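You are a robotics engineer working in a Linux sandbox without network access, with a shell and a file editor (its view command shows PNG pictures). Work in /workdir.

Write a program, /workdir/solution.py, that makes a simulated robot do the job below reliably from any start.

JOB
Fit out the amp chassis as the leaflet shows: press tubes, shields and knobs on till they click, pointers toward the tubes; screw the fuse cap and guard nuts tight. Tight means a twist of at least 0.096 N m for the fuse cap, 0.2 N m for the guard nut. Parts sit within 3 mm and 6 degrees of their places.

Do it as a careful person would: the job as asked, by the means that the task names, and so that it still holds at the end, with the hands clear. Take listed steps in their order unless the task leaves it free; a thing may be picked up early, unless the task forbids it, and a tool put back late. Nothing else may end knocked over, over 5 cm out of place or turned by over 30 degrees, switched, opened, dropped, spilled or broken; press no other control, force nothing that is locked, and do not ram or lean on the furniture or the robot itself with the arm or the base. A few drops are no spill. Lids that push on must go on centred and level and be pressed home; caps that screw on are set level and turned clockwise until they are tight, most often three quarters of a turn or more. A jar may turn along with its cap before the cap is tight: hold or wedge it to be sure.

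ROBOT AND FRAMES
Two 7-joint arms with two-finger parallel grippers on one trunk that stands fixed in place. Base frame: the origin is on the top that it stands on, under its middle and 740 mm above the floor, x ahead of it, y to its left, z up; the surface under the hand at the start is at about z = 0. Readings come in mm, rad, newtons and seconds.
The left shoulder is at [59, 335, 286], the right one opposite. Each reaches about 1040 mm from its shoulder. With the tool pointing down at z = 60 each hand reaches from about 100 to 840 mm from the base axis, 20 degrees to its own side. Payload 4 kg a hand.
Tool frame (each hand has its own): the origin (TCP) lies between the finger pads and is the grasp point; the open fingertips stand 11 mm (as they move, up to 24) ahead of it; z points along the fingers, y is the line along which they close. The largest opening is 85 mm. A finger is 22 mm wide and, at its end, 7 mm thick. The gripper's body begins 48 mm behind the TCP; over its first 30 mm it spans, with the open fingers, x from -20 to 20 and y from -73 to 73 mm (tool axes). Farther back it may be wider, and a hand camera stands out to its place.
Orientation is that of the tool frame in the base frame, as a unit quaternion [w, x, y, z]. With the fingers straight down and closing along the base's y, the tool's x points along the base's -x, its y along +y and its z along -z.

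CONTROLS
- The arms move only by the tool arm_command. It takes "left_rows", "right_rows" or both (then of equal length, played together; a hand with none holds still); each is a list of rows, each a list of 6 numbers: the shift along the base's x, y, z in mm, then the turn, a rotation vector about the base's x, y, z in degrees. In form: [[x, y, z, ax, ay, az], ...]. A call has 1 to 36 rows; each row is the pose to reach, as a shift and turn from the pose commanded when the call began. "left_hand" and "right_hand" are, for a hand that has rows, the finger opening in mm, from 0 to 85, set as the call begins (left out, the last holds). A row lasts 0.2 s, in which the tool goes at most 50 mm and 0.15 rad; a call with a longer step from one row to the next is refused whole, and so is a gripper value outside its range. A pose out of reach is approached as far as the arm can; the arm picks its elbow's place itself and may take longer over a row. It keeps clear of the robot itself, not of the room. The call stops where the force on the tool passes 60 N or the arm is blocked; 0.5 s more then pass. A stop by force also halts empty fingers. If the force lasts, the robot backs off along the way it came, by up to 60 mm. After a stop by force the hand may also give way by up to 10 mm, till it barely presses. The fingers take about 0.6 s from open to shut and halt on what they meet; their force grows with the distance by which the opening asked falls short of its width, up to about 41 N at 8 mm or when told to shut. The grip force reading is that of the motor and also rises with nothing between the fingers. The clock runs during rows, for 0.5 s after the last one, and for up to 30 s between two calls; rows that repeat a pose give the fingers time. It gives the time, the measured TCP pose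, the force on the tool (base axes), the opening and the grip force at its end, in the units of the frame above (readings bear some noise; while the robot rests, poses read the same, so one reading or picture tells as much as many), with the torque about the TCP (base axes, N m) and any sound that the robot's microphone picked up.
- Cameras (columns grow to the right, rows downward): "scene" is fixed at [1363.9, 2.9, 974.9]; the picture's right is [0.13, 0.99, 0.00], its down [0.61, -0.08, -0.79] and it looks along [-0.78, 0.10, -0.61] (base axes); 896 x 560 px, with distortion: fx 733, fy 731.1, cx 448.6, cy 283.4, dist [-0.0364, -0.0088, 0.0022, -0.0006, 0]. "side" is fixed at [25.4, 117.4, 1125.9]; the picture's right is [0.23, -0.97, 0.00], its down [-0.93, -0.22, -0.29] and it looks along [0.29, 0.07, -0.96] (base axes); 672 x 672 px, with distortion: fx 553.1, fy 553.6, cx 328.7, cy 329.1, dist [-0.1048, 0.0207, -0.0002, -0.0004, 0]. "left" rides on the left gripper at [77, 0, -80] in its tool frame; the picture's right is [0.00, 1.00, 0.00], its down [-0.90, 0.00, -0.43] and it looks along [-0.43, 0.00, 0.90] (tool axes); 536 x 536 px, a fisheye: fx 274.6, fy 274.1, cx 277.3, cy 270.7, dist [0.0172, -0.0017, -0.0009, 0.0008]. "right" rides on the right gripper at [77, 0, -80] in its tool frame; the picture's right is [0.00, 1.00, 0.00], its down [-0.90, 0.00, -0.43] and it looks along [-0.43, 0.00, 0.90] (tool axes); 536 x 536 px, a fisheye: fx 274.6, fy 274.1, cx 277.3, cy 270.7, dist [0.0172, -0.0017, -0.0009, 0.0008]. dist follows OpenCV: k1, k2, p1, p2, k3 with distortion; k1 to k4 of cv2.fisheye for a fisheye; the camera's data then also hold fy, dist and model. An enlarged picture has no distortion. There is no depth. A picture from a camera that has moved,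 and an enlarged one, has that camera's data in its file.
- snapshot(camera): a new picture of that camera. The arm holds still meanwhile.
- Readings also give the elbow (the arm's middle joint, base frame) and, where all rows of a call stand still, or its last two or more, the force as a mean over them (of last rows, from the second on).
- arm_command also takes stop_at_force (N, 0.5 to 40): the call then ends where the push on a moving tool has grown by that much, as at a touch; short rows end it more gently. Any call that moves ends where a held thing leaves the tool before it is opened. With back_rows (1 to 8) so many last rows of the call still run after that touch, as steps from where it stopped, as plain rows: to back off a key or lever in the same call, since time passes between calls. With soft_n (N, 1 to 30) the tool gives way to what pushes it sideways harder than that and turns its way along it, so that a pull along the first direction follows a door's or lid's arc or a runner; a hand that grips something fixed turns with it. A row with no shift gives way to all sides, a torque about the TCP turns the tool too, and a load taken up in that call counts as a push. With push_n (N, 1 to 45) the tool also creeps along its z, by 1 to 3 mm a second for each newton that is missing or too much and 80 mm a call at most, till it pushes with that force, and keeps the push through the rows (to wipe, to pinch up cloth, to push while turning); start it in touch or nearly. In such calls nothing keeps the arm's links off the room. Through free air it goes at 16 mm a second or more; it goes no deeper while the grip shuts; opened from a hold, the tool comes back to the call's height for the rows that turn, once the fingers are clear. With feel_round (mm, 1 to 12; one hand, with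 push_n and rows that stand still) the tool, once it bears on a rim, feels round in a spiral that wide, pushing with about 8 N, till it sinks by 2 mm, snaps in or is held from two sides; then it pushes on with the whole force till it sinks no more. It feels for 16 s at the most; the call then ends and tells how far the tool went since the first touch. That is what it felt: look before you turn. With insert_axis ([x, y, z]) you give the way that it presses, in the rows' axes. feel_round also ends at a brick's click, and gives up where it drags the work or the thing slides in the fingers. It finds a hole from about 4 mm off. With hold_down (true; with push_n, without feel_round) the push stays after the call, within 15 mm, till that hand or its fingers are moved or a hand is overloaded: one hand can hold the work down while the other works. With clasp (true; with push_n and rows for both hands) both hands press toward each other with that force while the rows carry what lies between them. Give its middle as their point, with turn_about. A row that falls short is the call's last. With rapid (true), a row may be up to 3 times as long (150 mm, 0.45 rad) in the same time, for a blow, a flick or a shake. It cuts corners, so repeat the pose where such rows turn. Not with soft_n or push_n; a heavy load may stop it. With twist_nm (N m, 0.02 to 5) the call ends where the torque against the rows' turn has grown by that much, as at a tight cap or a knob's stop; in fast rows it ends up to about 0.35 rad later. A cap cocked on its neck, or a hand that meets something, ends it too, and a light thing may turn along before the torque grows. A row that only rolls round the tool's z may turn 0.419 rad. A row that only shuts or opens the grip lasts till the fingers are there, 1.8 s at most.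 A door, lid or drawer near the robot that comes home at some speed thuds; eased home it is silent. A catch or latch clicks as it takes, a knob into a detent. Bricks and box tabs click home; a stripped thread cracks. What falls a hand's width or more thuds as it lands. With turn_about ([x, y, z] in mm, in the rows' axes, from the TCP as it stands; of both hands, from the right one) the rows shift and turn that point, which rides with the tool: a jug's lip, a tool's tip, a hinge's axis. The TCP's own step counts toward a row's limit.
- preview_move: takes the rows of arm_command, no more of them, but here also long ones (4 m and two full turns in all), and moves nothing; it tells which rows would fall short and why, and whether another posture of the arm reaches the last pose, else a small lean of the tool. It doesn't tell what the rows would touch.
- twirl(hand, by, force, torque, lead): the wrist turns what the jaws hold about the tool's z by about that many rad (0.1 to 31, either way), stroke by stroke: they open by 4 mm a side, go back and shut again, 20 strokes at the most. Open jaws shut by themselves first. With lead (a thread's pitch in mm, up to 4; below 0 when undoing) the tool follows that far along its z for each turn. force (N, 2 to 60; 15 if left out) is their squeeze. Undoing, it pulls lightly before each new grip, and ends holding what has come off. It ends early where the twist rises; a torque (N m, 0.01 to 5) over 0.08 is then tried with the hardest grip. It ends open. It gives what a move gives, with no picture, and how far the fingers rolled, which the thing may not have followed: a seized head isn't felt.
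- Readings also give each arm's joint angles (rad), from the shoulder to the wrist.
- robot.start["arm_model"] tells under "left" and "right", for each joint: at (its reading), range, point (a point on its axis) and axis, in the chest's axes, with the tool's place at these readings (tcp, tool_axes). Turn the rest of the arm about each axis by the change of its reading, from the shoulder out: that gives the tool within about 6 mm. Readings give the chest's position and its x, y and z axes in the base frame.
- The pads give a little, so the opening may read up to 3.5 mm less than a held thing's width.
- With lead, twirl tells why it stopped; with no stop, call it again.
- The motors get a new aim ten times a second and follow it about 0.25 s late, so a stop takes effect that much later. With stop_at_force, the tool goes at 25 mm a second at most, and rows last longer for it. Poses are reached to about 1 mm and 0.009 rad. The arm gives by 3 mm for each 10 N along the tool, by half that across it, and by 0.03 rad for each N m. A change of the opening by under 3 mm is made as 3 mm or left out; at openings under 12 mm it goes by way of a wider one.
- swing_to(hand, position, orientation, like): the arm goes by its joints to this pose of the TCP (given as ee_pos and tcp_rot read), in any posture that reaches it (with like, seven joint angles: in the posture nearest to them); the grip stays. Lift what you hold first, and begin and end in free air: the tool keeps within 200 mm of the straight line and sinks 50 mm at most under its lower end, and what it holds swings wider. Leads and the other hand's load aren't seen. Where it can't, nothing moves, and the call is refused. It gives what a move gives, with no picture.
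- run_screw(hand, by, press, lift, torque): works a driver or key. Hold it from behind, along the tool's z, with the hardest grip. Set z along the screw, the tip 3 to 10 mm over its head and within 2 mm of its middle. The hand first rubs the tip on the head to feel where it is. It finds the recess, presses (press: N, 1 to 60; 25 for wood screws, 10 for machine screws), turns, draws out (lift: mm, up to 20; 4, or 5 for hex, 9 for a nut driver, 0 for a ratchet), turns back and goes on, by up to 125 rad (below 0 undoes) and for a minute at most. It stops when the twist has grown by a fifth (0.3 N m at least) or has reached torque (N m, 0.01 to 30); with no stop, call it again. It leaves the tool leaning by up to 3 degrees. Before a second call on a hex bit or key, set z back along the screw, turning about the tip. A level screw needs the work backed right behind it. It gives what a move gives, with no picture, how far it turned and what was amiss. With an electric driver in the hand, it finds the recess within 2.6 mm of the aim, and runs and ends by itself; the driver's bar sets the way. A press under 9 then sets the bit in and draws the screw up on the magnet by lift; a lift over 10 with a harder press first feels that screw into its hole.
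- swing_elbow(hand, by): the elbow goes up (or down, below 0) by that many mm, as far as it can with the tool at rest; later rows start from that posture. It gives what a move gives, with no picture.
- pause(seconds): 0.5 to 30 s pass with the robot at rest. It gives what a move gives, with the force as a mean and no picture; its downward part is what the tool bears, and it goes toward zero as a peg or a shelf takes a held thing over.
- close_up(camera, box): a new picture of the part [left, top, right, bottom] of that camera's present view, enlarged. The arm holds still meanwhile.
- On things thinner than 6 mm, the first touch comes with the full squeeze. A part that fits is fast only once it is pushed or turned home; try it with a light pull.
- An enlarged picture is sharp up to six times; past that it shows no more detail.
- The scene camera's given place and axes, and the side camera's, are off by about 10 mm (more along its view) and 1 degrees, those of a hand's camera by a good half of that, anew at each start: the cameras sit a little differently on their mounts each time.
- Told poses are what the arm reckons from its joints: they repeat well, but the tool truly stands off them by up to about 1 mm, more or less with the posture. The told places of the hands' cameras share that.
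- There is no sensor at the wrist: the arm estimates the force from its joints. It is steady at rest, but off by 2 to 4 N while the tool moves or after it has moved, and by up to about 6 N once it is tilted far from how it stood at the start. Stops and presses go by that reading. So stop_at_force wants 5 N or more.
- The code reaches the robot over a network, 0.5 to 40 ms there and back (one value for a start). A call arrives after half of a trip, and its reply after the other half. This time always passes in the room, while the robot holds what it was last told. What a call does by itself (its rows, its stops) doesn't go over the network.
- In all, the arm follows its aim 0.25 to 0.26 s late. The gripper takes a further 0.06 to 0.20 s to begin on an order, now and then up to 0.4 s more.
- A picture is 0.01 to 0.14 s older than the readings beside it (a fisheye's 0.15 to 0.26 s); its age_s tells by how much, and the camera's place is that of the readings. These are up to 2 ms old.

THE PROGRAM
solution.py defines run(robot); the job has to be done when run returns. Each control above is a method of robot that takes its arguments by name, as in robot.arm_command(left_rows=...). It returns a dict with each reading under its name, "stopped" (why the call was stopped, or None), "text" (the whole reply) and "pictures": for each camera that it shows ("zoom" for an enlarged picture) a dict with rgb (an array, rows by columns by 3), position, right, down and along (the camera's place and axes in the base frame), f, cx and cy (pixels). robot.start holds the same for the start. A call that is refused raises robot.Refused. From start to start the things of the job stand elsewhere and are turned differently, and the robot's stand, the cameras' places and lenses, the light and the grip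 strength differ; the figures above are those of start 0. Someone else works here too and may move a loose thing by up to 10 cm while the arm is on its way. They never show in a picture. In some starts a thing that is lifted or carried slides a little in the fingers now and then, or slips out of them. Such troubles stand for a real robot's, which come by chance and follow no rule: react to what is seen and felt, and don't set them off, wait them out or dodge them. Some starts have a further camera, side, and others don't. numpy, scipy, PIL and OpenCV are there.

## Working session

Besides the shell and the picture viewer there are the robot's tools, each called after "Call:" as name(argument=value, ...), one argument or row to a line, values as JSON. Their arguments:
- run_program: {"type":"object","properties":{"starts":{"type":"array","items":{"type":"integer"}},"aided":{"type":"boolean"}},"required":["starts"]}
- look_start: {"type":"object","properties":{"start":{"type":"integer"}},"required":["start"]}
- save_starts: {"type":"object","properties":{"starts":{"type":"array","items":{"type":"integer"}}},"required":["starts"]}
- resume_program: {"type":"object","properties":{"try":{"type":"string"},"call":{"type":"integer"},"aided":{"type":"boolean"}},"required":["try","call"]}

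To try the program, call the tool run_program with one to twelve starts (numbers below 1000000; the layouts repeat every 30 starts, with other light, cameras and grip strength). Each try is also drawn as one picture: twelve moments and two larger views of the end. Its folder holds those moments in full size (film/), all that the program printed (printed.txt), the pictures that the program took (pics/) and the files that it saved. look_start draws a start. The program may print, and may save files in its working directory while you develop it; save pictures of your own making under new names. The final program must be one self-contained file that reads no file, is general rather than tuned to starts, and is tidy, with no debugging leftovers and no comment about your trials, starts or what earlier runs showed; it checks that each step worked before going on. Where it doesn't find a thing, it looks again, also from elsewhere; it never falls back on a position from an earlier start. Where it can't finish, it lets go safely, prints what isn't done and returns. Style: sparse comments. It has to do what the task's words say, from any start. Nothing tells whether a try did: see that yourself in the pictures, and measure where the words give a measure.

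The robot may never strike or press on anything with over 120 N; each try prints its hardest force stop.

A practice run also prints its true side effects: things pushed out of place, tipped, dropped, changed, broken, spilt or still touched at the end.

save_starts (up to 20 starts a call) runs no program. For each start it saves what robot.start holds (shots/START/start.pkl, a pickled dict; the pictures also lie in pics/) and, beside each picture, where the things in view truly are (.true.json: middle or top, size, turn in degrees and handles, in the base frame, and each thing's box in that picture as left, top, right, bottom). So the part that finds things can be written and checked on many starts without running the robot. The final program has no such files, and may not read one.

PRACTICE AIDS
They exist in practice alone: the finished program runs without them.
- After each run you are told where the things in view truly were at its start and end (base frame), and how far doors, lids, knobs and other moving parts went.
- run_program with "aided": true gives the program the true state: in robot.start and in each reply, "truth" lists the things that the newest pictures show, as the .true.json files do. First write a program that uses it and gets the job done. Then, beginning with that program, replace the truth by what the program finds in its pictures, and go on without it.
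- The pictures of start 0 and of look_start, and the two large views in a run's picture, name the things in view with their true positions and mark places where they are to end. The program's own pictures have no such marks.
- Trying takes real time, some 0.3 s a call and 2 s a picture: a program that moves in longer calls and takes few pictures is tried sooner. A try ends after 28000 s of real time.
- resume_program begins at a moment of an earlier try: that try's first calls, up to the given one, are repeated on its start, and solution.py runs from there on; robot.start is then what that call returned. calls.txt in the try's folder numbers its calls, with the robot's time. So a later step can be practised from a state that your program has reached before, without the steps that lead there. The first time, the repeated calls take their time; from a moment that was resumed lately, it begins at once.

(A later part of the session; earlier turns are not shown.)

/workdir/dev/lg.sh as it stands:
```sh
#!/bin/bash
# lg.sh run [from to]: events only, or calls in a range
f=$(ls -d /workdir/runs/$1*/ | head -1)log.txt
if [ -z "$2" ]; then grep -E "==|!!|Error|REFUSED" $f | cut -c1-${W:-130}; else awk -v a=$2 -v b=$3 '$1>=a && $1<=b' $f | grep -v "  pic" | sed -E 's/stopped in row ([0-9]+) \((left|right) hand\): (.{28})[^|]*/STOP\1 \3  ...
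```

```bash
cd /workdir; W=230 dev/lg.sh 028_start645 195 412; cat dev/rp.py
```

```text
196 426 l put_down sink [456.7 411.8 27.3] d [-0.1 -0.1 3.4] F [ 2. -0.3 0. ] Mz0.06 w36.5 STOP19 the force on the tool change | [469.9 414.3 17.4] t89.9 err[0.9 0.3 0.4] dt-0.1 
197 428 l put_down sink [456.8 411.8 27.3] d [-0. -0.1 3.4] F [ 1.4 0.2 -0.7] Mz0.02 w36.5 STOP2 the force on the tool change | [470. 414.3 17.4] t90.2 err[1. 0.3 0.4] dt0.2 
197 428 == release lean90 tilt0
198 428 l let_go grip [456.7 411.8 27.2] d [-0.1 0. -0.1] F [ 1.2 0.1 -0.8] Mz0.03 w45.1 
199 430 l let_go let_go [456.6 411.8 87.4] d [-0.2 0. 0.1] F [-0.2 1.5 -0.3] Mz-0.17 w45.1 
200 430 == relocated True
200 430 == install rectifier (58, 10)
201 432 swing l circle look [449.6 409.9 127.4] d [-0. -0.1 -0.2] F [ 0.5 -0.3 -0.1] Mz-0.30 w45.1 
203 436 swing l circle look [471.1 403.9 259.2] d [ 0. -0.1 0.2] F [-0.4 0.2 -0.5] Mz-0.09 w45.1 
204 438 swing l circle look [470.6 404.1 128.5] d [-0.5 0.1 -0.5] F [-0.1 2.1 -0.7] Mz-0.02 w45.1 
206 441 swing l circle look [460. 410.2 128.6] d [-0.5 0.1 -0.4] F [-0.1 -0.3 0.1] Mz-0.16 w45.1 
207 441 == closer rectifier [470. 414.3 17.4] -> [469.4 414.1 17.2] t89.5 err[0.4 0.1 0.2] dt-0.5 s0.73
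207 441 == pick right slant60 w38 open52 tilt33 cost4.9 hold [-48.5 0. 47.5]
208 446 swing l pick make_way [666.4 586.3 386.4] d [ 0.1 0.3 -0.1] F [-5.1 0.6 0.4] Mz-0.62 w45.1 
209 449 swing l pick make_way [425.5 894.2 769.2] d [ 0.1 0.2 -0.2] F [-5.1 1.4 2.5] Mz-0.64 w45.1 
210 454 swing l pick make_way [588.7 747.9 685.1] d [0.2 0.1 0. ] F [-4.6 0.9 1.5] Mz-0.68 w45.1 
211 457 swing l pick make_way [682.9 465.7 621.1] d [ 0.3 -0.1 -0.7] F [-3.8 1.1 1.8] Mz-0.61 w45.1 
212 460 swing l pick make_way [601.5 105.9 669.5] d [-0.6 0.3 -0.5] F [-2.1 1.1 -0.2] Mz-0.42 w45.1 
213 463 swing l pick make_way [507.8 547.7 506.2] d [ 0.5 -0.9 0.2] F [-1.2 1.5 0.7] Mz-0.42 w45.1 
214 466 swing l pick make_way [131.4 687.2 402.5] d [-0. -0.6 -0.4] F [0. 1.1 0.5] Mz-0.10 w45.1 
215 467 r pick grip [ 132.6 -687.7 402.5] d [ 0.5 -0.3 -0.4] F [ 0.3 0.8 -1.9] Mz-0.04 w51.1 
216 472 swing r install pick [ 507.5 -407.8 483.5] d [0.3 0.3 0.3] F [ 0.9 1.2 -3.5] Mz-0.09 w51.1 
217 476 swing r install pick [325.5 113.1 588.8] d [-0.5 0.2 -0.4] F [-1.3 -0.4 -1. ] Mz0.07 w51.1 
218 479 swing r install pick [429.8 389.2 84.6] d [0. 0.7 0.5] F [-0.4 0. -0.2] Mz-0.03 w51.1 
220 480 r install pick [436. 393.6 72.5] d [-0.2 0.2 1. ] F [-0.5 0. -1.7] Mz-0.05 w51.1 
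221 483 r install pick [456.4 406.7 33.4] d [ 0.3 -0.7 -0.3] F [ 1.1 0.3 -1.1] Mz0.09 w51.1 
222 484 r pick grip [455.3 407.5 34.1] d [-0.8 0.1 0.4] F [ 0. -0.1 -1.1] Mz0.07 w37.7 
223 488 r install pick [456.3 407.2 104.6] d [ 0.2 -0.2 0.9] F [-1.6 -2. -3.4] Mz0.03 w37.7 | [470.2 414.4 87.8] t89.5 err[ 0.2 -0.6 0.8] dt-0.5 
224 490 swing r insert bring [441.5 373.3 180.5] d [ 0. -0.3 -0.1] F [ 0.8 -0.6 -2.5] Mz0.07 w37.7 | [454.3 378.4 162.2] t84.9 err[0.3 0.4 1.2] dt-0.1 
225 492 swing r insert bring [368.4 287.6 183.7] d [-0.1 -0.2 -0.2] F [ 0.8 2.1 -1. ] Mz-0.15 w37.7 | [378.5 286.8 163.1] t73.5 err[0.5 0.8 1.1] dt-0.5 
226 496 swing r insert bring [341.3 8.4 371.2] d [-0.6 -0.4 0.6] F [ 0.8 -0.8 -1.8] Mz0.16 w37.7 | [329.7 21.1 356.2] t0.3 err[ 1.7 -0.9 0.2] dt-0.7 
227 498 swing r insert bring [341.8 8.2 209.6] d [-0.1 -0.6 -1. ] F [ 0.8 -0.2 1.5] Mz0.18 w37.7 | [330.2 20.9 194.5] t0.2 err[ 2.2 -1.1 -0.5] dt0.2 
228 499 swing r insert bring [342. 8.9 149.7] d [ 0.1 0.1 -0.9] F [-1.8 1.3 0.8] Mz0.11 w37.7 | [330.5 21.7 134.6] t0.1 err[ 1.5 -0.3 -0.4] dt0.1 
230 503 r insert sink [342.2 8.8 122.8] d [ 0.3 -0. 2.8] F [ 0.7 -0.1 3.3] Mz0.22 w37.7 STOP16 the force on the tool change | [330.7 21.6 107.7] t0.1 err[ 1.7 -0.4 -0.3] dt-0.9 
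231 505 r insert sink [342.2 8.7 122.7] d [ 0.3 -0.1 2.7] F [0. 0. 2.1] Mz0.25 w37.7 STOP2 the force on the tool change | [330.6 21.5 107.7] t0.1 err[ 1.6 -0.5 -0.3] dt-0.9 
232 506 r install press [342.4 8.7 122.5] d [0.2 0. 2. ] F [ 0. -0.3 5.8] Mz0.25 w37.7 | [330.8 21.5 107.6] t0.4 err[ 1.8 -0.5 -0.4] dt-0.6 
233 506 r install press [342.4 8.8 122.4] d [0.2 0.1 4.1] F [ 0.7 -1.8 10.3] Mz0.26 w37.7 | [330.8 21.7 107.5] t0.5 err[ 1.8 -0.3 -0.5] dt-0.5 
234 507 r install press [342.4 8.7 122.3] d [0.2 0. 6.2] F [ 0.5 -2.5 14.3] Mz0.26 w37.7 | [330.7 21.6 107.4] t0.6 err[ 1.7 -0.4 -0.6] dt0.6 
235 508 r install press [343. 8. 121.2] d [ 0.8 -0.7 7.3] F [ 0.2 -3.2 16.1] Mz0.12 w37.7 heard: snap | [331.3 21. 106.4] t1.0 err[ 2.3 -1. -0.6] dt1.0 
236 509 r install press [343. 8. 121.4] d [ 0.8 -0.7 0.2] F [ 0.3 -0.7 1.7] Mz0.12 w37.7 | [331.4 20.8 106.5] t0.4 err[ 2.4 -1.2 -0.5] dt0.4 
236 509 == release lean0 tilt60
237 510 r let_go grip [341.5 8.7 121.2] d [-0.7 0. 0. ] F [-0.5 -1.2 0.4] Mz-0.02 w46.8 
238 512 r let_go let_go [377.5 -29.8 151.2] d [ 0.2 -0.2 0.1] F [-0.9 -0.5 -1.2] Mz-0.11 w46.8 
239 512 == install guard (58, 62)
240 524 swing r circle look [ 385.7 -451.4 259.6] d [ 0.1 -0.4 -0.2] F [ 0.7 1.1 -0.6] Mz-0.09 w46.8 
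242 525 swing r circle look [ 385.7 -451.3 259.5] d [ 0.1 -0.2 -0.3] F [ 0.5 1.1 -0.9] Mz-0.11 w46.8 
244 529 swing r circle look [ 466. -404.2 259.2] d [-0.2 0.3 -0.6] F [-0.4 -1.5 -0.4] Mz-0.12 w46.8 
245 529 == closer guard [ 405. -391.5 63. ] -> [ 406.1 -392. 63.4] t2.1 err[ 1.1 -0. 0.4] dt0.1 dyaw-0.3 s0.43
245 529 == pick right slant0 w46 open60 tilt2 cost1.7 hold [ 0. 0. 111.8]
246 532 r pick grip [ 466. -404.4 259.3] d [-0.2 0.1 -0.5] F [-0.5 -1.4 -0.5] Mz-0.11 w60.0 
247 534 swing r install pick [ 410.3 -392.8 178.1] d [ 0. -0.3 0.4] F [ 0.5 1.7 -1.1] Mz-0.06 w60.0 
249 535 r install pick [ 409.8 -392.7 162.7] d [ 0.2 0.2 -0. ] F [-1.2 -1.1 -2.3] Mz-0.11 w60.0 
250 539 r install pick [ 407.6 -393.2 117.3] d [-0.4 -0.5 -0.4] F [-0.5 1.5 1. ] Mz0.00 w60.0 
251 540 r pick grip [ 407.8 -392.8 117.5] d [-0.2 -0.1 -0.2] F [-1.4 2.4 2.4] Mz-0.05 w46.3 
252 543 r install pick [ 407.8 -392.8 187.9] d [-0.2 -0.1 0.2] F [ 1. 0.1 -5. ] Mz-0.12 w46.3 | [ 406.1 -392.5 133.8] t2.0 err[1.1 0.5 0.8] dt0.0 dyaw-0.4 
253 545 swing r insert bring [ 406.8 -393.8 248.4] d [ 0.3 -0.5 0.2] F [ 0.8 0.4 -3.3] Mz-0.12 w46.3 | [ 405.1 -393.5 194.3] t2.0 err[1.1 0.5 0.3] dt0.0 dyaw-0.4 
254 548 swing r insert bring [ 323.1 -112.8 246.8] d [-0.3 0.6 0.1] F [-0.7 1.5 -2.9] Mz-0.09 w46.3 | [ 311.4 -117.5 194.2] t13.6 err[1.4 0.5 0.2] dt-0.4 dyaw-1.5 
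255 549 swing r insert bring [403.8 -23.6 280.1] d [-0. 0.7 0.3] F [-0.3 0.9 -3.3] Mz-0.14 w46.3 | [403.7 -23.8 226. ] t0.5 err[0.7 1.2 1. ] dt0.5 dyaw0.1 
256 550 swing r insert bring [332.7 73.1 286.4] d [-0.1 -0.3 -0.2] F [-1. 1.1 -3.1] Mz0.03 w46.3 | [332.5 73.3 232.3] t0.2 err[0.5 0.3 0.3] dt0.2 dyaw-0.7 
258 558 r insert sink [333. 73.2 166.7] d [ 0.2 -0.2 3.6] F [ 0.8 -1.6 -2.2] Mz-0.04 w46.3 STOP33 the force on the tool change | [332.8 73.4 112.6] t0.2 err[0.8 0.4 0.6] dt0.2 dyaw0.2 
259 559 r insert sink [333.2 74. 166.5] d [0.4 0.6 3.4] F [ 1.5 -1. -2. ] Mz-0.09 w46.3 STOP2 the force on the tool change | [333.3 74.2 112.4] t0.1 err[1.3 1.2 0.4] dt0.1 dyaw0.2 
259 559 == release lean0 tilt0
260 560 r let_go grip [332.6 73.5 166.7] d [-0.6 -0.5 0.2] F [ 0.7 -0.8 0.3] Mz-0.11 w55.2 
261 562 r let_go let_go [332.2 73. 226.8] d [-0.9 -0.9 0.3] F [1.8 1.2 0.4] Mz-0.07 w55.2 
262 562 == check [271.9 14.4]
263 567 swing r look make_way [ 484.6 -410. 315.5] d [ 0.2 -0.4 0.1] F [-0.4 1.6 -0.6] Mz0.02 w55.2 
264 572 swing r look make_way [ 132. -687.4 403.2] d [-0.1 0. 0.3] F [ 0. -0.4 -1.9] Mz-0.06 w55.2 
265 575 swing l circle look [407.5 433.1 330.1] d [ 0.3 -1.1 -0.2] F [-1.6 0. -1. ] Mz-0.05 w45.1 
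266 578 swing l circle look [297. 73.4 266.9] d [ 0.7 -0.2 0.7] F [-1. 0.5 0.6] Mz-0.25 w45.1 
268 583 swing l circle look [ 456.9 -210.7 440.6] d [ 1. -0.6 0.3] F [-0.9 -0.2 -1.3] Mz0.03 w45.1 
269 587 swing l circle look [368.7 65.7 266.7] d [ 0.2 -0.3 0.5] F [ 1.4 0.8 -0.6] Mz0.00 w45.1 
271 588 swing l circle look [368.7 65.4 266.5] d [ 0.2 -0.6 0.3] F [ 1.4 0.8 -0.6] Mz0.00 w45.1 
272 588 == checked [271.9 14.4]
272 588 == install guard nut (58, 184)
273 593 swing l look make_way [676.7 85.4 422.3] d [ 0.6 -0.5 0.4] F [-2.1 -0.8 -1.2] Mz-0.16 w45.1 
274 596 swing l look make_way [746.5 592.7 585.2] d [-0. -0.1 -0.3] F [-4.8 -0.3 0.3] Mz-0.45 w45.1 
275 599 swing l look make_way [357.8 890.9 497.5] d [ 0.3 -0.7 0.4] F [-1.8 2.2 2.3] Mz-0.54 w45.1 
276 602 swing l look make_way [131.7 687.1 402.5] d [ 0.3 -0.7 -0.4] F [ 0.3 0.2 -0.4] Mz-0.15 w45.1 
277 607 swing r circle look [ 426.5 -379.6 114.6] d [ 0.2 0.3 -0.1] F [-0.2 -1.3 -0.6] Mz0.00 w55.2 
279 610 swing r circle look [ 424.5 -322.4 125.6] d [-0.1 -0.2 -0.6] F [-0.7 -0.3 -0.3] Mz-0.09 w55.2 
281 615 swing r circle look [ 439.9 -323.2 125.8] d [-0. 0.6 -0.4] F [-1. 1.2 -0.9] Mz-0.13 w55.2 
282 615 == closer guard nut [ 431.5 -329.9 14.6] -> [ 432.1 -330.8 14.6] t0.0 err[ 1.1 0.2 -0.4] dt0.0 s0.74
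282 615 == pick right slant15 w25 open39 tilt15 cost4.0 hold [ 2.8 0. 31.2]
283 618 r pick grip [ 439.9 -323.2 125.8] d [-0. 0.6 -0.4] F [-1. 1.1 -0.9] Mz-0.15 w39.1 
284 624 swing r install pick [ 420.1 -347.4 97.1] d [0.3 0.2 0.2] F [ 0.7 0.7 -1.3] Mz0.01 w39.1 
286 624 r install pick [ 421.4 -344.2 81.8] d [-0.2 0.4 -0.6] F [-0.8 -2.3 -0.9] Mz0.01 w39.1 
287 628 r install pick [ 428. -335. 38.4] d [-0.4 0.1 -0.6] F [ 0.3 -0.3 -1.3] Mz-0.06 w39.1 
288 629 r pick grip [ 427.8 -335. 38.4] d [-0.6 0.1 -0.6] F [-0.1 0.5 -0.6] Mz-0.01 w24.7 
289 633 r install pick [ 428. -335.2 108.9] d [-0.4 -0.1 -0.1] F [-1.6 0.5 -2.7] Mz-0.11 w24.7 | [ 431.3 -330.7 85.1] t0.1 err[1.3 0.3 0.1] dt-0.9 
290 636 swing r insert bring [ 427. -335.4 409.9] d [-0.1 0.1 0.5] F [-0.2 -0.5 -3.3] Mz-0.03 w24.7 | [ 430.3 -330.9 386.1] t0.1 err[1.3 0.1 0.1] dt-0.9 
291 641 swing r insert bring [300.1 239.7 219.4] d [-0.1 0.1 -0.4] F [0.9 0.7 0.5] Mz-0.08 w24.7 | [296.4 238.1 195.3] t4.1 err[ 0.4 0.1 -0.7] dt0.1 
292 642 swing r insert bring [402.2 178.7 141. ] d [-0.1 0.1 0.4] F [-0.7 0.2 0.2] Mz-0.08 w24.7 | [398.4 177.2 116.9] t4.0 err[ 0.4 0.2 -0.1] dt1.0 
293 644 swing r insert bring [342.5 199.5 120.7] d [-0. 0.1 0.4] F [0.2 0.9 0.3] Mz-0.12 w24.7 | [338.6 195.5 96.9] t0.2 err[ 0.6 0.5 -0.1] dt-1.8 
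295 647 r insert sink [341.8 199.6 93.6] d [-0.7 0.2 6.8] F [-0.9 0.8 1.6] Mz-0.01 w24.7 STOP16 the force on the tool change | [337.9 195.7 69.8] t0.1 err[0.9 0.7 0.8] dt0.1 
296 649 r insert sink [341.8 199.6 93.6] d [-0.7 0.2 6.8] F [-0.9 0.8 1.7] Mz-0.01 w24.7 STOP3 the force on the tool change | [337.8 195.6 69.8] t0.0 err[0.8 0.6 0.8] dt0.0 
296 649 == release lean0 tilt15
297 650 r let_go grip [342.5 198.9 93.3] d [ 0.7 -0.7 -0.3] F [-0.6 1.1 0. ] Mz0.02 w33.6 
298 652 r let_go let_go [353.3 210.2 151.3] d [ 0.3 -0.6 -0.2] F [-1.3 1.3 -2. ] Mz-0.06 w33.6 
299 652 == screw guard nut
300 653 swing r come_over make_way [436.6 144. 178.2] d [ 0.5 -0.5 0.4] F [-0.9 0.2 0.9] Mz-0.08 w33.6 
301 655 swing r come_over make_way [475.8 34.1 391.7] d [0.2 0.2 0.7] F [ 0.7 2.2 -2.6] Mz0.09 w33.6 
302 660 swing r come_over make_way [ 493.8 -480.7 414.9] d [-0.1 -0.4 -0.2] F [-1.1 1. -1.8] Mz-0.08 w33.6 
303 664 swing r come_over make_way [ 131.6 -687.5 403. ] d [-0.5 -0.1 0.1] F [ 1.3 -0.6 0.8] Mz0.00 w33.6 
304 665 l come_over grip [131.9 687.4 402.4] d [ 0.5 -0.4 -0.5] F [0.5 0.2 0.1] Mz-0.19 w34.3 
304 665 !! the left arm does not get there
304 665 == install guard nut (58, 184)
304 665 == check [271.9 14.4]
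305 670 swing l circle look [372.8 232.9 213.1] d [ 0.2 -0.3 -0. ] F [ 2.1 0.5 -0.3] Mz-0.09 w34.3 
307 675 swing l circle look [314.6 221.9 216.7] d [ 0.4 -0.6 -0.5] F [-1.2 0.3 -1. ] Mz-0.11 w34.1 
309 679 swing l circle look [538.8 40.6 327.1] d [ 0.6 -0.3 -0.2] F [-1.5 0.3 -0.7] Mz-0.32 w34.3 
310 683 swing l circle look [368.2 217. 277.3] d [0.1 0.1 0.1] F [ 1.7 0.3 -0.6] Mz-0.24 w34.3 
311 684 swing l circle look [368.7 216.8 217.2] d [ 0.6 -0.1 -0. ] F [ 1. 1.5 -0.8] Mz-0.05 w34.1 
313 688 swing l circle look [368.4 173.4 217.3] d [ 0.3 -0.6 0.1] F [1.3 2. 0.3] Mz0.01 w34.3 
314 688 == checked [271.9 14.4]
314 688 == screw guard nut
314 688 !! the left arm does not get there
314 688 == install guard nut (58, 184)
314 688 == check [271.9 14.4]
315 690 swing l circle look [368.4 173.6 217.3] d [ 0.3 -0.4 0.1] F [1.3 2. 0.3] Mz0.01 w34.1 
317 694 swing l circle look [356.9 227. 216.8] d [ 0.1 -0. -0.4] F [ 0. 1.2 -0.6] Mz0.02 w34.1 
319 699 swing l circle look [314.3 222.4 216.9] d [ 0.1 -0.2 -0.3] F [ 0.9 0. -0.2] Mz-0.14 w34.3 
321 703 swing l circle look [385.2 174.4 272.9] d [ 0.2 -0.4 -0.2] F [ 1.7 1.9 -0.2] Mz-0.05 w34.3 
322 704 swing l circle look [385.3 174.6 212.9] d [ 0.3 -0.2 -0.2] F [ 0.4 -0.5 1.1] Mz0.06 w34.1 
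324 711 swing l circle look [374.9 202.7 277.4] d [ 0.7 -0.3 0.2] F [0.6 0.8 0.6] Mz-0.23 w34.3 
325 712 swing l circle look [374.4 202.7 217.3] d [ 0.2 -0.3 0.1] F [ 1.2 1. -1. ] Mz0.03 w34.1 
326 712 == checked [271.9 14.4]
327 715 swing l circle look [374.1 202.9 224.1] d [ 0.6 -0.3 0.1] F [ 0.5 1. -1.2] Mz-0.24 w34.1 
329 719 swing l circle look [341.8 231.7 224.2] d [ 0.2 -0.2 0.2] F [-0.5 0. -0.5] Mz-0.16 w34.1 
331 726 swing l circle look [336.8 202.2 227.7] d [-0.2 -0.8 -0.4] F [-0.2 0.3 -0.1] Mz-0.13 w34.3 
333 730 swing l circle look [368.2 173.8 223.9] d [ 0.9 -0.4 -0.1] F [0.3 0.2 0.2] Mz-0.15 w34.1 
335 738 swing l circle look [313.7 222. 224.2] d [ 0.3 -0.7 0.2] F [-0.1 -0.1 0.9] Mz-0.09 w34.1 
336 738 == closer guard nut [337.8 195.6 69.8] -> None
337 742 swing l look make_way [585.1 333.4 392.2] d [0.9 0.3 0.2] F [-3.1 0.8 -1. ] Mz-0.31 w34.3 
338 745 swing l look make_way [534.4 694.4 508.1] d [-0. 0.6 -0.1] F [-3.2 1.1 1.8] Mz-0.63 w34.3 
339 748 swing l look make_way [247.3 827.1 441.3] d [-0.7 -0.4 -0.2] F [-1. 1. 0.9] Mz-0.04 w34.1 
340 750 swing l look make_way [131.6 687. 403.2] d [ 0.2 -0.8 0.3] F [-0.4 1.8 0.3] Mz-0.10 w34.3 
341 756 swing r circle look [ 367.1 -372.1 114.6] d [ 0. 0.3 -0.1] F [ 0.4 -0.4 -0.3] Mz-0.07 w33.6 
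343 761 swing r circle look [ 352.5 -314.3 125.8] d [-0.1 -0.1 -0.4] F [-0.2 1.2 -1.9] Mz-0.16 w33.6 
345 765 swing r circle look [ 361.4 -326.3 126.2] d [-0.2 0.4 0. ] F [-1.9 0.5 0.5] Mz-0.18 w33.6 
347 768 swing r circle look [ 352.6 -334.8 126.1] d [ 0. 0.1 -0.1] F [-1.5 1.6 -1.4] Mz-0.13 w33.6 
349 772 swing r circle look [ 342.5 -328.7 126.4] d [0.5 0.1 0.2] F [-1.3 -0.4 -2.9] Mz-0.12 w33.6 
350 772 == closer guard nut [ 351.5 -324.6 14.6] -> [ 351.5 -325.9 14.6] t0.0 err[ 0.5 0.1 -0.4] dt0.0 s0.74
350 772 == pick right slant15 w25 open39 tilt15 cost3.7 hold [ 2.8 0. 31.2]
351 776 r pick grip [ 342.4 -328.7 126.3] d [0.4 0.1 0.1] F [-1. -0.3 -2.9] Mz-0.11 w39.6 
352 783 swing r install pick [ 371.3 -320. 96.3] d [-0. -0.5 -0.7] F [0.2 2.6 0.7] Mz-0.06 w39.6 
354 784 r install pick [ 367.5 -320.6 82.3] d [-0.4 0.2 -0.2] F [ 1.4 1.9 -0.5] Mz-0.03 w39.6 
355 788 r install pick [ 357.3 -324.4 38.9] d [ 0.5 0. -0.1] F [-1.2 1.3 1.4] Mz0.03 w39.6 
356 789 r pick grip [ 357.1 -324.4 38.9] d [ 0.3 0. -0.1] F [-1.5 1.2 1.6] Mz0.01 w24.7 
357 792 r install pick [ 356.7 -324.8 109.1] d [-0.1 -0.4 0.1] F [ 0. 1.4 -0.4] Mz-0.13 w24.7 | [ 351.3 -326.4 84.8] t0.1 err[ 0.3 0.6 -0.2] dt0.1 
358 796 swing r insert bring [ 355.4 -325.1 409.8] d [-0. -0.5 -0.2] F [-0.4 1.5 -0.6] Mz-0.12 w24.7 | [ 350. -326.8 385.5] t0.1 err[1. 0.2 0.5] dt0.1 
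359 799 swing r insert bring [412.5 172.3 126.4] d [-0.4 0.5 -0.4] F [0.3 1.4 1.1] Mz-0.14 w24.7 | [410.4 169.2 101.7] t5.0 err[ 0.4 0.2 -0.3] dt0.0 
360 800 swing r insert bring [342.4 199.8 120.5] d [-0.2 0.4 -0.3] F [ 1.6 1.6 -0.8] Mz-0.11 w24.7 | [338.6 195.8 96.2] t0.4 err[ 0.6 -0.2 0.2] dt0.4 
362 803 r insert sink [342.7 199.5 106.8] d [ 0.1 0.1 19.5] F [-0.8 2.9 0.1] Mz-0.01 w24.7 STOP10 the force on the tool change | [338.7 195.6 82.5] t0.1 err[0.7 0.6 0.5] dt0.1 
363 804 r insert sink [342.7 199.4 106.8] d [ 0.1 0. 19.5] F [-0.8 2.5 0.7] Mz-0.02 w24.7 STOP4 the force on the tool change | [338.7 195.5 82.5] t0.1 err[0.7 0.5 0.5] dt0.1 
364 821 r install insert [342.1 199.4 106.7] d [-0.6 0. -0.1] F [-3.7 2.3 7.2] Mz0.00 w24.7 | [338.2 195.7 82.4] t0.5 err[ 0.2 -0.3 0.4] dt0.5 
364 821 TEXT ["right joints allow a turn about the tool's z of: [3.142, -3.665]", 'the right tool went since the first touch: [-0.5, 0.2, -0.2]']
365 822 r insert sink [342.8 198.3 106.6] d [ 0.7 -1.1 19.3] F [-0.9 1.9 1. ] Mz-0.07 w24.7 STOP4 the force on the tool change | [338.9 194.5 82.3] t0.2 err[0.9 0.5 0.3] dt0.2 
366 824 r insert sink [342.9 198.3 106.6] d [ 0.8 -1.1 19.3] F [-1. 1.7 1.2] Mz-0.05 w24.7 STOP4 the force on the tool change | [339. 194.6 82.3] t0.5 err[1. 0.6 0.3] dt0.5 
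367 825 r install insert [343.6 198.5 127.5] d [ 1. -0.9 0.7] F [0.7 1.4 0.6] Mz-0.21 w24.7 | [339.6 194.5 103.2] t0.2 err[ 0.6 -0.5 0.2] dt0.2 
367 825 !! the guard nut does not go into its seat
368 827 r carry_out recover [343.7 198.4 156.7] d [ 1.1 -1. -0.1] F [-0.8 1.1 -0.7] Mz-0.17 w24.7 | [339.7 194.4 132.4] t0.2 err[0.7 0.4 0.4] dt0.2 
368 827 REFUSED swing_to swing_to was refused: it found no way there; nothing moved [ 1.2 1.2 -0. 0.5 0.5 1. 2.2]
369 832 swing r put_down bring [411.8 300.2 114.8] d [0.3 0. 0.4] F [ 0.6 -0.7 -2.2] Mz-0.08 w24.7 | [416.8 300.9 90.4] t12.9 err[ 0.8 -0.1 -0.6] dt-0.1 
370 837 swing r put_down bring [436.2 426.2 122.3] d [-0.2 -0.2 0.8] F [ 1.3 -1. -2.6] Mz0.05 w24.7 | [447.9 433. 101.3] t19.8 err[ 0.9 -0. 0.3] dt-0.2 
371 838 swing r put_down bring [435.6 426.7 62. ] d [-0.8 0.3 0.5] F [ 0.3 0.6 -2.8] Mz-0.01 w24.7 | [447.3 433.6 41.1] t19.9 err[0.3 0.6 0.1] dt-0.1 
373 842 r put_down sink [437. 426.8 29.5] d [0.7 0.3 3.9] F [-0.2 -0.6 0.4] Mz0.06 w24.7 STOP18 the force on the tool change | [448.7 433.5 8.6] t20.0 err[ 0.7 0.5 -0.4] dt0.0 
374 843 r put_down sink [436.6 426.5 29.4] d [ 0.3 -0. 3.8] F [ 0.3 -2.8 3.8] Mz0.15 w24.7 | [448.4 433.3 8.6] t20.3 err[ 0.4 0.3 -0.4] dt0.3 
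374 843 == release lean20 tilt35
375 845 r let_go grip [436.6 426.4 29.1] d [ 0.3 -0.1 3.5] F [ 0.1 -2. -1.1] Mz0.17 w33.1 
376 846 r let_go let_go [405.9 409.3 74.7] d [-0.8 -0.1 -0.2] F [ 0.8 -2.3 -3. ] Mz0.35 w33.1 
377 846 == install guard nut (58, 184)
377 846 == check [271.9 14.4]
378 849 swing r look make_way [226.3 270.5 356.2] d [-0.3 -0.3 -0.1] F [0.8 2.1 0.8] Mz-0.02 w33.1 
379 854 swing r look make_way [ 555.6 -343. 379.9] d [-0.1 -0.3 -0. ] F [ 0.4 -0.1 -0.7] Mz0.01 w33.1 
380 858 swing r look make_way [ 131.7 -687.7 402.9] d [-0.4 -0.3 -0. ] F [-0.6 0.3 1. ] Mz-0.03 w33.1 
381 862 swing l circle look [372.5 232.7 213.4] d [-0.1 -0.5 0.3] F [ 1.4 0.3 -1.6] Mz-0.18 w34.1 
383 868 swing l circle look [314.6 222.1 217.4] d [ 0.4 -0.4 0.2] F [0.7 0.2 0.1] Mz-0.15 w34.3 
385 872 swing l circle look [537.9 39.7 328.8] d [ 0.8 -0.6 0. ] F [ 0.1 -1. -1.2] Mz-0.34 w34.1 
386 876 swing l circle look [368.3 216.6 277.3] d [ 0.2 -0.3 0.1] F [ 1.2 0.3 -0.1] Mz-0.08 w34.3 
387 877 swing l circle look [368.1 216.8 217.1] d [ 0. -0.1 -0.1] F [ 0.9 1. -1.1] Mz-0.01 w34.3 
389 881 swing l circle look [368.2 173.9 217. ] d [ 0.1 -0.1 -0.2] F [-0.1 -0.6 -1. ] Mz0.02 w34.1 
391 886 swing l circle look [342.3 231.5 217.3] d [-0.1 -0.2 0.1] F [ 1.2 0.5 -0.7] Mz-0.18 w34.3 
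392 886 == checked [271.9 14.4]
393 889 swing l circle look [446.5 413. 118.3] d [ 0.3 0.4 -0.4] F [1.4 0.8 0.2] Mz-0.10 w34.3 
395 892 swing l circle look [439.2 437.6 120. ] d [ 0.3 0.1 -0.1] F [-0.3 0.6 0. ] Mz-0.13 w34.1 
397 898 swing l circle look [445.4 423.5 120.8] d [0.2 0. 0.7] F [ 0.8 0.1 -0.4] Mz-0.18 w34.1 
399 902 swing l circle look [668.6 455.3 248.9] d [ 0.4 -0.7 -0. ] F [-3.2 0.5 0.3] Mz-0.38 w34.1 
400 906 swing l circle look [591.7 473.7 268.6] d [ 0.3 -0.5 0. ] F [-1.1 0.8 -0.3] Mz-0.22 w34.1 
401 908 swing l circle look [458.7 431.4 119.8] d [ 0.2 0.2 -0.4] F [ 1.7 0.1 -0.1] Mz0.06 w34.1 
403 911 swing l circle look [457.2 439. 119.9] d [ 0.4 -0.4 -0.2] F [-0.2 0. -0.5] Mz-0.15 w34.1 
404 911 == closer guard nut [448.4 433.3 8.6] -> [452.3 435.6 6.6] t0.0 err[ 1.3 0.6 -0.4] dt0.0 s0.74
404 911 == push guard nut ('left', array([420.9, 435.7, 29.3]), array([18. , -0.1, -0. ]), np.False_)
405 913 l push grip [457.2 439. 119.9] d [ 0.4 -0.4 -0.2] F [-0.2 0. -0.4] Mz-0.15 w0.0 
406 916 swing l install push [406.6 435.5 87.6] d [ 0.3 -0.3 0.1] F [-0.5 0.3 0.4] Mz-0.21 w0.0 
407 917 l install push [409.7 435.4 71.9] d [-0.2 -0.4 -1.1] F [0.2 0.6 0. ] Mz-0.09 w0.0 
408 921 l install push [420.8 435.5 28.8] d [-0. -0.3 -0.5] F [ 0.8 -0.5 1. ] Mz0.08 w0.0 
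409 922 l install push [439.1 435.5 29. ] d [ 0.3 -0.2 -0.3] F [-0.3 0.5 0.8] Mz-0.21 w0.0 
410 924 l install push [422.9 435.2 87.7] d [ 0.6 -0.6 0.2] F [-0.6 -0.5 -0.7] Mz-0.41 w0.0 
410 924 !! the guard nut had to be moved
410 924 == install guard nut (58, 184)
410 924 == check [271.9 14.4]
411 927 swing l circle look [342.5 231.1 217.4] d [ 0.1 -0.6 0.2] F [ 1.9 0.8 -1. ] Mz-0.35 w0.0 
# offline replay of dev runs: R=Run('015_start1'); R.view(i)
import os,sys,glob,pickle; os.environ['OPENBLAS_NUM_THREADS']='1'; sys.path.insert(0,'/workdir/dev')
for _p in ('p1_core','p2_cam','p3_world','p5_sight','p4_arm','p6_plan','p7_job'): exec(compile(open(f'/workdir/dev/{_p}.py').read(),_p,'exec'))
np.set_printoptions(precision=1,suppress=True,linewidth=170)
def use(net):
    global weights
    P=pickle.load(open('/workdir/'+net,'rb')); q=float(os.environ.get('Q',0))
    for i in range(0,len(P),2)if q else (): w=P[i]; st=max(w.std()/q*(.25 if w.size<3000 else 1),abs(w).max()/127); P[i]=np.round(w/st)*st
    W=[(P[2*i].reshape(k*k,-1,n).astype('f4'),P[2*i+1].astype('f4')) for i,(_,k,n) in enumerate(NETWORK)]
    weights=lambda:W
use(os.environ.get('NET','net3.pkl'))
class Run:
    def __init__(s,name):
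        s.dir=sorted(glob.glob(f'/workdir/runs/{name}'))[0]; s.__dict__.update(pickle.load(open(s.dir+'/shots.pkl','rb')))
        s.things={k:Thing(k,T) for k,T in s.fixed.items() if k!='unseen'}
    def rgb(s,i): return cv2.imread(f'{s.dir}/im/{i}.jpg')[...,::-1]
    def view(s,i):
        z=s.shots[i]; tool=shifted(z['tool'],s.shift[z['hand']]); m=s.mount[z['hand']]
        return View(s.rgb(i),z['f'],z['c']+.5,tool,m,apply(inv(tool@m),z['target'])[2],z['w'])
    def tagged(s,*tags): return [i for i,z in enumerate(s.shots) if z['tag'] in tags]
    def draw(s,i,things=(),col=(0,255,0),im=None,k=1):
        z=s.shots[i]; C=shifted(z['tool'],s.shift[z['hand']])@s.mount[z['hand']]
        if im is None: im=cv2.resize(s.rgb(i)[...,::-1],None,fx=k,fy=k,interpolation=cv2.INTER_CUBIC if k>=1 else cv2.INTER_AREA); cv2.putText(im,f"{i} {z['tag']}",(3,14),0,.5,(0,255,255),1)
        for t in things:
            for _,P in PIECES.get(t.kind,[]):
                X=apply(inv(C)@t.pose,P); X=X[X[:,2]>20]
                if len(X)>2: cv2.polylines(im,[cv2.convexHull(np.int32(((X[:,:2]/X[:,2:]*z['f']+z['c']+.5)*k-.5).clip(-9e3,9e3)*16))],True,col,1,cv2.LINE_AA,4)
        return im
def grid(ims,n=4,path='/workdir/view/a.png'):
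    ims=list(ims); ims+=[ims[0]*0]*(-len(ims)%n); cv2.imwrite(path,np.vstack([np.hstack(ims[i:i+n]) for i in range(0,len(ims),n)]))
```

```bash
cd /workdir/dev; cat p5_sight.py; cat st.py
```

```text
# ---------------------------------------------------------------- sight

# A small U-Net that marks, for each layer, the pixels inside that layer's outlines.
# Each step has a kind (fold down, residual, up, plain, output), a kernel size and a number of channels.
NETWORK = [("d", 3, 24), ("r", 3, 24), ("d", 1, 40), ("r", 3, 40), ("d", 1, 64), ("r", 3, 64), ("d", 1, 80),
           ("r", 3, 80), ("r", 3, 80), ("r", 3, 80), ("u", 1, 64), ("r", 3, 64), ("r", 3, 64), ("u", 1, 40),
           ("r", 3, 40), ("r", 3, 40), ("p", 1, 72), ("o", 1, len(LAYERS))]


def quarter_turn(n):
    """How n channels trade places when the picture turns by a quarter."""
    k = np.arange(n)
    return np.where((k < 8) | (n < 20), k, k // 4 * 4 + (k + 1) % 4)


@functools.cache
def weights():
    """Kernels and biases; weights that a quarter turn maps onto each other are stored once."""
    data, out, before = io.BytesIO(lzma.decompress(base64.b85decode("".join(WEIGHTS.split())))), [], 3
    for kind, size, n in NETWORK:
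        order = quarter_turn(before)
        if kind == "d":
            order = np.rot90(np.arange(4 * before).reshape(2, 2, before))[..., order].ravel()
        index = first = np.arange(size * size * len(order) * n).reshape(size, size, -1, n)
        for _ in range(3):
            index = np.rot90(index)[:, :, order][..., quarter_turn(n)]
            first = np.minimum(first, index)
        slot = np.unique(first.ravel(), return_inverse=True)[1].reshape(size * size, -1, n)
        scale, *bias = np.frombuffer(data.read(4 * n + 4), "<f4")
        out.append((np.frombuffer(data.read(slot.max() + 1), np.int8)[slot] * scale, np.array(bias)))
        before = n
    return out


def segment(rgb):
    x, skips = np.sqrt(rgb.astype(np.float32) / 255) * 4 - 2, []
    for (kind, size, n), (kernel, bias) in zip(NETWORK, weights()):
        if kind == "d":
            skips.append(x)
            x = np.dstack([x[i::2, j::2] for i in (0, 1) for j in (0, 1)])
        side = len(x)
        wide = side + size - 1
        flat = np.pad(x, ((size // 2, size // 2 + 1), (size // 2, size // 2), (0, 0))).reshape(-1, x.shape[2])
        y = bias + sum(flat[k // size * wide + k % size:][:side * wide] @ w for k, w in enumerate(kernel))
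        y = y.reshape(side, wide, n)[:, :side]
        if kind == "u":
            x = cv2.resize(y, None, fx=2, fy=2) + skips.pop()
        else:
            x = y if kind == "o" else np.maximum(y + x if kind == "r" else y, 0)
    return dict(zip(LAYERS, np.ascontiguousarray(x.transpose(2, 0, 1))))


class View:
    """The network's layers for one enlarged picture, with the poses of the tool and its camera."""

    def __init__(self, rgb, f, centre, tool, mount, depth, width, grain=0.85):
        side = 16 * round(len(rgb) * np.clip(depth / f / grain, 0.2, 1.6) / 16)
        self.finer = functools.cache(lambda: type(self)(rgb, f, centre, tool, mount, depth, width, 0.47)) if depth / f < 0.7 else None
        self.layers = segment(cv2.resize(rgb, (side, side), interpolation=cv2.INTER_AREA if side < len(rgb) else cv2.INTER_LINEAR))
        self.size = side // 4
        self.f, self.c = f * self.size / len(rgb), centre * self.size / len(rgb) - 0.5
        self.tool, self.pose = tool, tool @ mount
        balls = hand_balls(round(min(width, 85)))
        balls = balls[(balls[:, 2] > -100) & (np.abs(balls[:, 0]) < 30)]
        P = apply(tool, balls[:, :3])
        uv, r = self.project(P), (balls[:, 3] + 6) * self.f / self.depth(P)
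        rise = r[:, None] ** 2 - (np.arange(self.size) - uv[:, :1]) ** 2
        self.hand_top = np.where(rise > 0, uv[:, 1:] - np.sqrt(np.abs(rise)), self.size).min(0)

    def suited(self, kind):
        return self.finer() if kind in SMALL and self.finer else self

    @property
    def eye(self):
        return self.pose[:3, 3]

    def depth(self, P):
        return (P - self.eye) @ self.pose[:3, 2]

    def project(self, P):
        X = (P - self.eye) @ self.pose[:3, :3]
        return X[..., :2] / np.maximum(X[..., 2:], 0.1) * self.f + self.c

    def rays(self, uv):
        return np.insert((uv - self.c) / self.f, 2, 1, -1) @ self.pose[:3, :3].T

    def shows(self, uv, past_hand=False):
        inside = (np.abs(uv - self.size / 2 + 0.5) < self.size / 2 - 2).all(-1)
        return inside & (past_hand | (uv[..., 1] < self.hand_top[np.clip(uv[..., 0], 0, self.size - 1).astype(int)]))

    def chance(self, layer, uv):
        flat = uv.reshape(-1, 2).astype(np.float32)
        grid = np.resize(flat, (len(flat) // 256 + 1, 256, 2))
        logit = cv2.remap(self.layers[layer], grid, None, cv2.INTER_LINEAR, borderMode=cv2.BORDER_REPLICATE)
        return expit(logit.ravel()[:len(flat)].reshape(uv.shape[:-1]))

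    def edges(self, thing, reach):
        """Rows along each outline: a point, its outward way, how far out the edge lies, its weight and the most it could weigh."""
        rows = [np.zeros((0, 9))]
        for layer, points in PIECES[thing.kind]:
            P = apply(thing.pose, points)
            P = P[self.depth(P) > 30]
            uv = self.project(P)
            if len(P) < 3 or not self.shows(uv, True).any():
                continue
            a = cv2.convexHull(uv.astype(np.float32), returnPoints=False)[:, 0]
            b = np.roll(a, -1)
            length = norm(uv[b] - uv[a])
            end = np.cumsum(length)
            s = np.arange(0.5, end[-1], max(1.5, end[-1] / 90))
            k = np.searchsorted(end, s)
            X = P[b[k]] + (P[a[k]] - P[b[k]]) * ((end[k] - s) / length[k])[:, None]
            at, normal, mm = self.project(X), unit(uv[b] - uv[a])[k, ::-1] * (1, -1), self.depth(X) / self.f
            steps = np.linspace(-1, 1, 17) * np.maximum(reach / mm, 2)[:, None]
            chance = self.chance(layer, at[:, None] + normal[:, None] * steps[..., None])
            drop = np.maximum(-np.diff(chance), 0)
            peak = drop ** 3 + 1e-15
            offset = np.sum(peak * (steps[:, 1:] + steps[:, :-1]) / 2, 1) / peak.sum(1)
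            clear = np.minimum(2.2 * drop.max(1) / (steps[:, 1] - steps[:, 0]), drop.sum(1))
            outward = np.column_stack([normal, -np.sum(normal * (at - self.c), 1) / self.f]) @ self.pose[:3, :3].T
            trust = np.full(len(X), LAYER_TRUST.get(layer, 1))
            rows.append(np.column_stack([X, outward, offset * mm, trust * clear ** 2, trust])[self.shows(at)])
        return rows


SWELL, FAINT, SURE = 3, 0.15, 0.3
LAYER_TRUST = {"foot": 0.5, "top": 0.7, "deck": 0.15}
SMALL = ("guard nut", "fuse cap", "fuse", "knob")
FREE, FLAT = vec(30, 30, 30, 1, 1, 1), vec(30, 30, 0.01, 1e-5, 1e-5, 1)


def nudged(T, step, about):
    R = turn(step[3:])
    return frame(about + step[:3] + R @ (T[:3, 3] - about), R @ T[:3, :3])


def fit(thing, views, spread=FREE, reaches=(9, 7, 5, 4, 3, 3), arm=None):
    """Move the thing onto its outlines, by about the spread at most (mm and rad); with an arm, also find its camera's mount."""
    prior = 1 / np.r_[spread, vec(10, 10, 10, 0.02, 0.02, 0.02) if arm else np.full(6, 1e-7)] ** 2
    total = np.zeros(12)
    for reach in reaches:
        middle, blocks = thing.middle, []
        for view in views:
            for rows in view.edges(thing, reach):
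                X, m, R, weight = rows[:, :3], rows[:, 3:6], view.tool[:3, :3], rows[:, 7:8]
                J = np.hstack([m, np.cross(X - middle, m), -m @ R, -np.cross(X - view.eye, m) @ R, rows[:, 6:7]])
                # An outline may come out a little too wide or too narrow all round.
                blocks.append(np.hstack([J - (weight * J).sum(0) / (weight.sum() + SWELL), weight]))
        J, offset, weight = np.split(np.vstack(blocks), (12, 13), 1)
        step = np.zeros((12, 1))
        for scale in (reach, reach / 3, reach / 6):
            W = J * weight / (1 + ((offset - J @ step) / scale) ** 2)
            step = np.linalg.solve(W.T @ J + np.diag(prior), W.T @ offset - (prior * total)[:, None])
        step = step[:, 0]
        total += step
        thing.pose = nudged(thing.pose, step[:6], middle)
        if arm:
            arm.mount = nudged(arm.mount, step[6:], arm.mount[:3, 3])
            for view in views:
                view.pose = view.tool @ arm.mount
    thing.sureness = np.mean(sorted(match(thing, view) for view in views)[-np.clip(len(views) // 2, 2, 4):])
    return thing


def match(thing, view):
    """The share of the thing's outline that the view bears out."""
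    offset, weight, most = np.vstack(view.edges(thing, 3))[:, 6:].T
    return np.sum(weight * np.exp(-(offset / 2) ** 2)) / (most.sum() + 2)


def evidence(views, layer, P):
    """How far the views agree that the points lie within the layer, from -1 to 1."""
    total, seen = 0, 0.3
    for view in views:
        uv = view.project(P)
        shown = view.shows(uv)
        total, seen = total + shown * (2 * view.chance(layer, uv) - 1), seen + shown
    return total / seen


def find_flat(kind, views, floor=0, others=()):
    """Where a thing that stands flat fits best, seen from above, and not on one of the others."""
    grid = np.dstack([*np.meshgrid(np.arange(0, 760, 6), np.arange(-900, 900, 6)), np.zeros((300, 127))])
    rest, layers = LEAFLET if kind == "leaflet" else frame((0, 0, floor)), collections.defaultdict(list)
    for layer, points in PIECES[kind]:
        layers[layer].append(apply(rest, points[points[:, 0] < 90] if kind == "leaflet" else points))
    taken, best = sum(other.distance(grid + 4 * UP) < 0 for other in others), (0, None)
    maps = {layer: evidence(views, layer, grid + UP * pieces[0][:, 2].mean()) for layer, pieces in layers.items()}
    maps = {layer: np.float32(np.where(taken, -0.5, seen + 0.5 * (seen != 0))) for layer, seen in maps.items()}
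    for yaw in range(-90, 270 if kind in ("chassis", "tube tray") else 90, 5):
        score = 0
        for layer, pieces in layers.items():
            stamp = np.zeros((101, 101), np.float32)
            for P in pieces:
                cv2.fillConvexPoly(stamp, cv2.convexHull(np.int32((P @ turn(UP, -yaw))[:, :2] / 6 + 50.5)), 1)
            stamp = (2 * stamp - cv2.dilate(stamp, np.ones((5, 5)))) / np.sqrt(stamp.sum())
            score = score + cv2.filter2D(maps[layer], -1, stamp, borderType=cv2.BORDER_CONSTANT)
        if score.max() > best[0]:
            best = score.max(), flat_frame(*grid.reshape(-1, 3)[score.argmax(), :2], yaw) @ rest
    return Thing(kind, best[1]) if best[0] > 0.5 else None


def contrast(kind, p, R, views, depth):
    """For a batch of middles and turns of a part, how much more its layers hold that far inside its outlines than outside."""
    ways, middle, total = ring(1, 24)[:, :2], Thing(kind, np.eye(4)).middle, 0
    for (layer, points), view in itertools.product(PIECES[kind], views):
        uv = view.project((points[::1 + len(points) // 48] - middle) @ R.swapaxes(1, 2) + p[:, None])
        rim = np.take_along_axis(uv, (uv @ ways[::2].T).argmax(1)[..., None], 1).repeat(2, 1)
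        rim, step = (rim + np.roll(rim, -1, 1)) / 2, ways * max(depth * view.f / view.depth(p[0]), 0.8)
        drop = view.chance(layer, rim - step) - view.chance(layer, rim + step)
        total = total + LAYER_TRUST.get(layer, 1) * (drop * view.shows(rim)).mean(1)
    return total


def search(kind, centre, views):
    """The part, with its middle near the centre, that the views bear out best."""
    rng, middle = np.random.default_rng(0), Thing(kind, np.eye(4)).middle
    resting = [spins(20)[:, :3, :3] @ turn((0, 1, 0), lean) @ turn(UP, roll) for lean, _ in RESTS[kind] for roll in rolls(kind)[:2]]
    R = np.vstack([*resting, Rotation.random(200, rng).as_matrix()])
    R = R[np.argsort(-contrast(kind, np.tile(centre, (len(R), 1)), R, views, 4))]
    seeds = []
    for r in R:
        seeds += [r] * all(angle(r.T, other.T)[2 * (kind != "knob"):].max() > 35 for other in seeds[:12])
    p, R = np.tile(centre, (len(seeds[:12]), 1)), np.array(seeds[:12])
    for size, kept in ((1, 8), (0.7, 6), (0.5, 4), (0.35, 3), (0.25, 3)):
        noise = rng.normal(size=(len(p), 24, 6)) * size * (np.arange(24) > 0)[:, None]
        p, R = (p[:, None] + noise[..., :3] * (1.5, 1.5, 3)).reshape(-1, 3), turn(0.2 * noise[..., 3:].reshape(-1, 3)) @ R.repeat(24, 0)
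        score = contrast(kind, p, R, views, 1.5 + 2 * size).reshape(-1, 24)
        best = (score.argmax(1) + 24 * np.arange(len(score)))[np.argsort(-score.max(1))[:kept]]
        p, R = p[best], R[best]
    parts = [fit(Thing(kind, frame(at - r @ middle, r)), views, reaches=(6, 4, 3, 3, 3)) for at, r in zip(p, R)]
    part = max(parts, key=lambda part: part.sureness + 0.02 * part.axis[2])
    if kind == "fuse" and part.axis[2] < 0:
        part.pose = part.pose @ frame(2 * middle, DOWN)
    return part


# How a part rests: its lean, and the height of its middle over what it rests on.
RESTS = {"power tube": [(0, 49), (93.4, 16.2)], "rectifier": [(0, 53.8), (89.5, 17.2)], "preamp tube": [(0, 39), (90, 10.4)],
         "shield": [(0, 31.2), (90, 15.9)], "guard nut": [(0, 6.6), (90, 12.3)], "fuse cap": [(0, 11.6), (90, 12.1)],
         "fuse": [(0, 16), (90, 3.1)], "knob": [(0, 10.6), (125, 10.2), (90, 11.6), (179.9, 10.5)]}
STANDING = ("shield", "guard nut", "fuse cap", "knob", "guard")


def rolls(kind):
    """The turns about its own axis with which a part may lie."""
    return (76, -76, 90, -90) if kind == "knob" else range(0, 360, 15)


def at_rest(part, views, ground):
    """The part put down exactly on the table, the felt or the deck, if it can be there and the views agree."""
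    lean, options = angle(part.axis, UP), []
    for (rest, height), floor in itertools.product(RESTS[part.kind], (0, 8, DECK)):
        if abs(lean - rest) < 22 and abs(floor + height - part.middle[2]) < 7:
            step = np.r_[0, 0, floor + height - part.middle[2], unit(np.cross(UP, part.axis)) * np.radians(rest - lean)]
            exact = fit(Thing(part.kind, nudged(part.pose, step, part.middle)), views, FLAT, reaches=(4, 3, 3))
            free = clearance(apply(exact.pose, exact.skin())[None], 0, ground)[0] > -3
            borne = clearance(exact.middle + ring(3, 6, -height)[:, None], 0, ground).max() < 1.5
            stable = free and borne if rest or part.kind in STANDING else floor == 8
            options += [exact] * bool(stable and exact.sureness > (0.93 if abs(lean - rest) > 8 else 0.85) * part.sureness)
    return max(options, key=lambda option: option.sureness, default=part)


def find_parts(kind, views, ground):
    """The parts of a kind that two or more of the views show."""
    if kind == "guard":
        guard = find_flat(kind, views, 8)
        guard = guard and fit(guard, views, vec(30, 30, 9, 0.02, 0.02, 1), reaches=(18, 12, 8, 5, 4, 3))
        return [guard] if guard and guard.sureness > FAINT else []
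    layer, heights, views = PIECES[kind][0][0], np.arange(2, 170, 1.5)[:, None], [view.suited(kind) for view in views]
    P = [np.zeros((0, 3))]
    for view in views:
        heat = expit(view.layers["core"]) * expit(view.layers[layer])
        uv = np.argwhere((heat > 0.08) & (heat == cv2.dilate(heat, np.ones((5, 5)))))[:, ::-1]
        P += [view.eye + ray * (heights - view.eye[2]) / min(ray[2], -0.3) for ray in view.rays(uv[view.shows(uv)])]
    P = np.vstack(P)
    if not len(P):
        return []
    uv = np.array([view.project(P) for view in views])
    shown = np.array([view.shows(at) for view, at in zip(views, uv)])
    votes = np.array([np.sqrt(view.chance("core", at) * view.chance(layer, at)) for view, at in zip(views, uv)]) * shown
    found = []
    while (support := (votes.sum(0) - votes.max(0)) * (votes.sum(0) > 0.3 * shown.sum(0))).max() > 0.3:
        best = support.argmax()
        near = [views[k] for rank, k in enumerate(np.argsort(-votes[:, best])[:6]) if rank < 2 or votes[k, best] > 0.15]
        part = at_rest(search(kind, P[best], near), near, ground)
        votes *= norm(uv - uv[:, best:best + 1]) > 3.5
        if part.sureness > FAINT:
            found.append(part)
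    return sorted(found, key=lambda part: -part.sureness)
# planner on a logged state: c,R=state('022_start27',shot)
exec(open('/workdir/dev/rp.py').read()); exec(open('/workdir/dev/fake.py').read())
def state(run,i):
    R=Run(run); c=Cell(Fake(int(R.dir.split('start')[1])%30)); c.fixed=dict(R.things); z=R.shots[i]; c.done=list(z['done']); c.loose=[]
    for k,T,s in z['loose']: t=Thing(k,T); t.sureness=s; c.loose.append(t)
    return c,R
```

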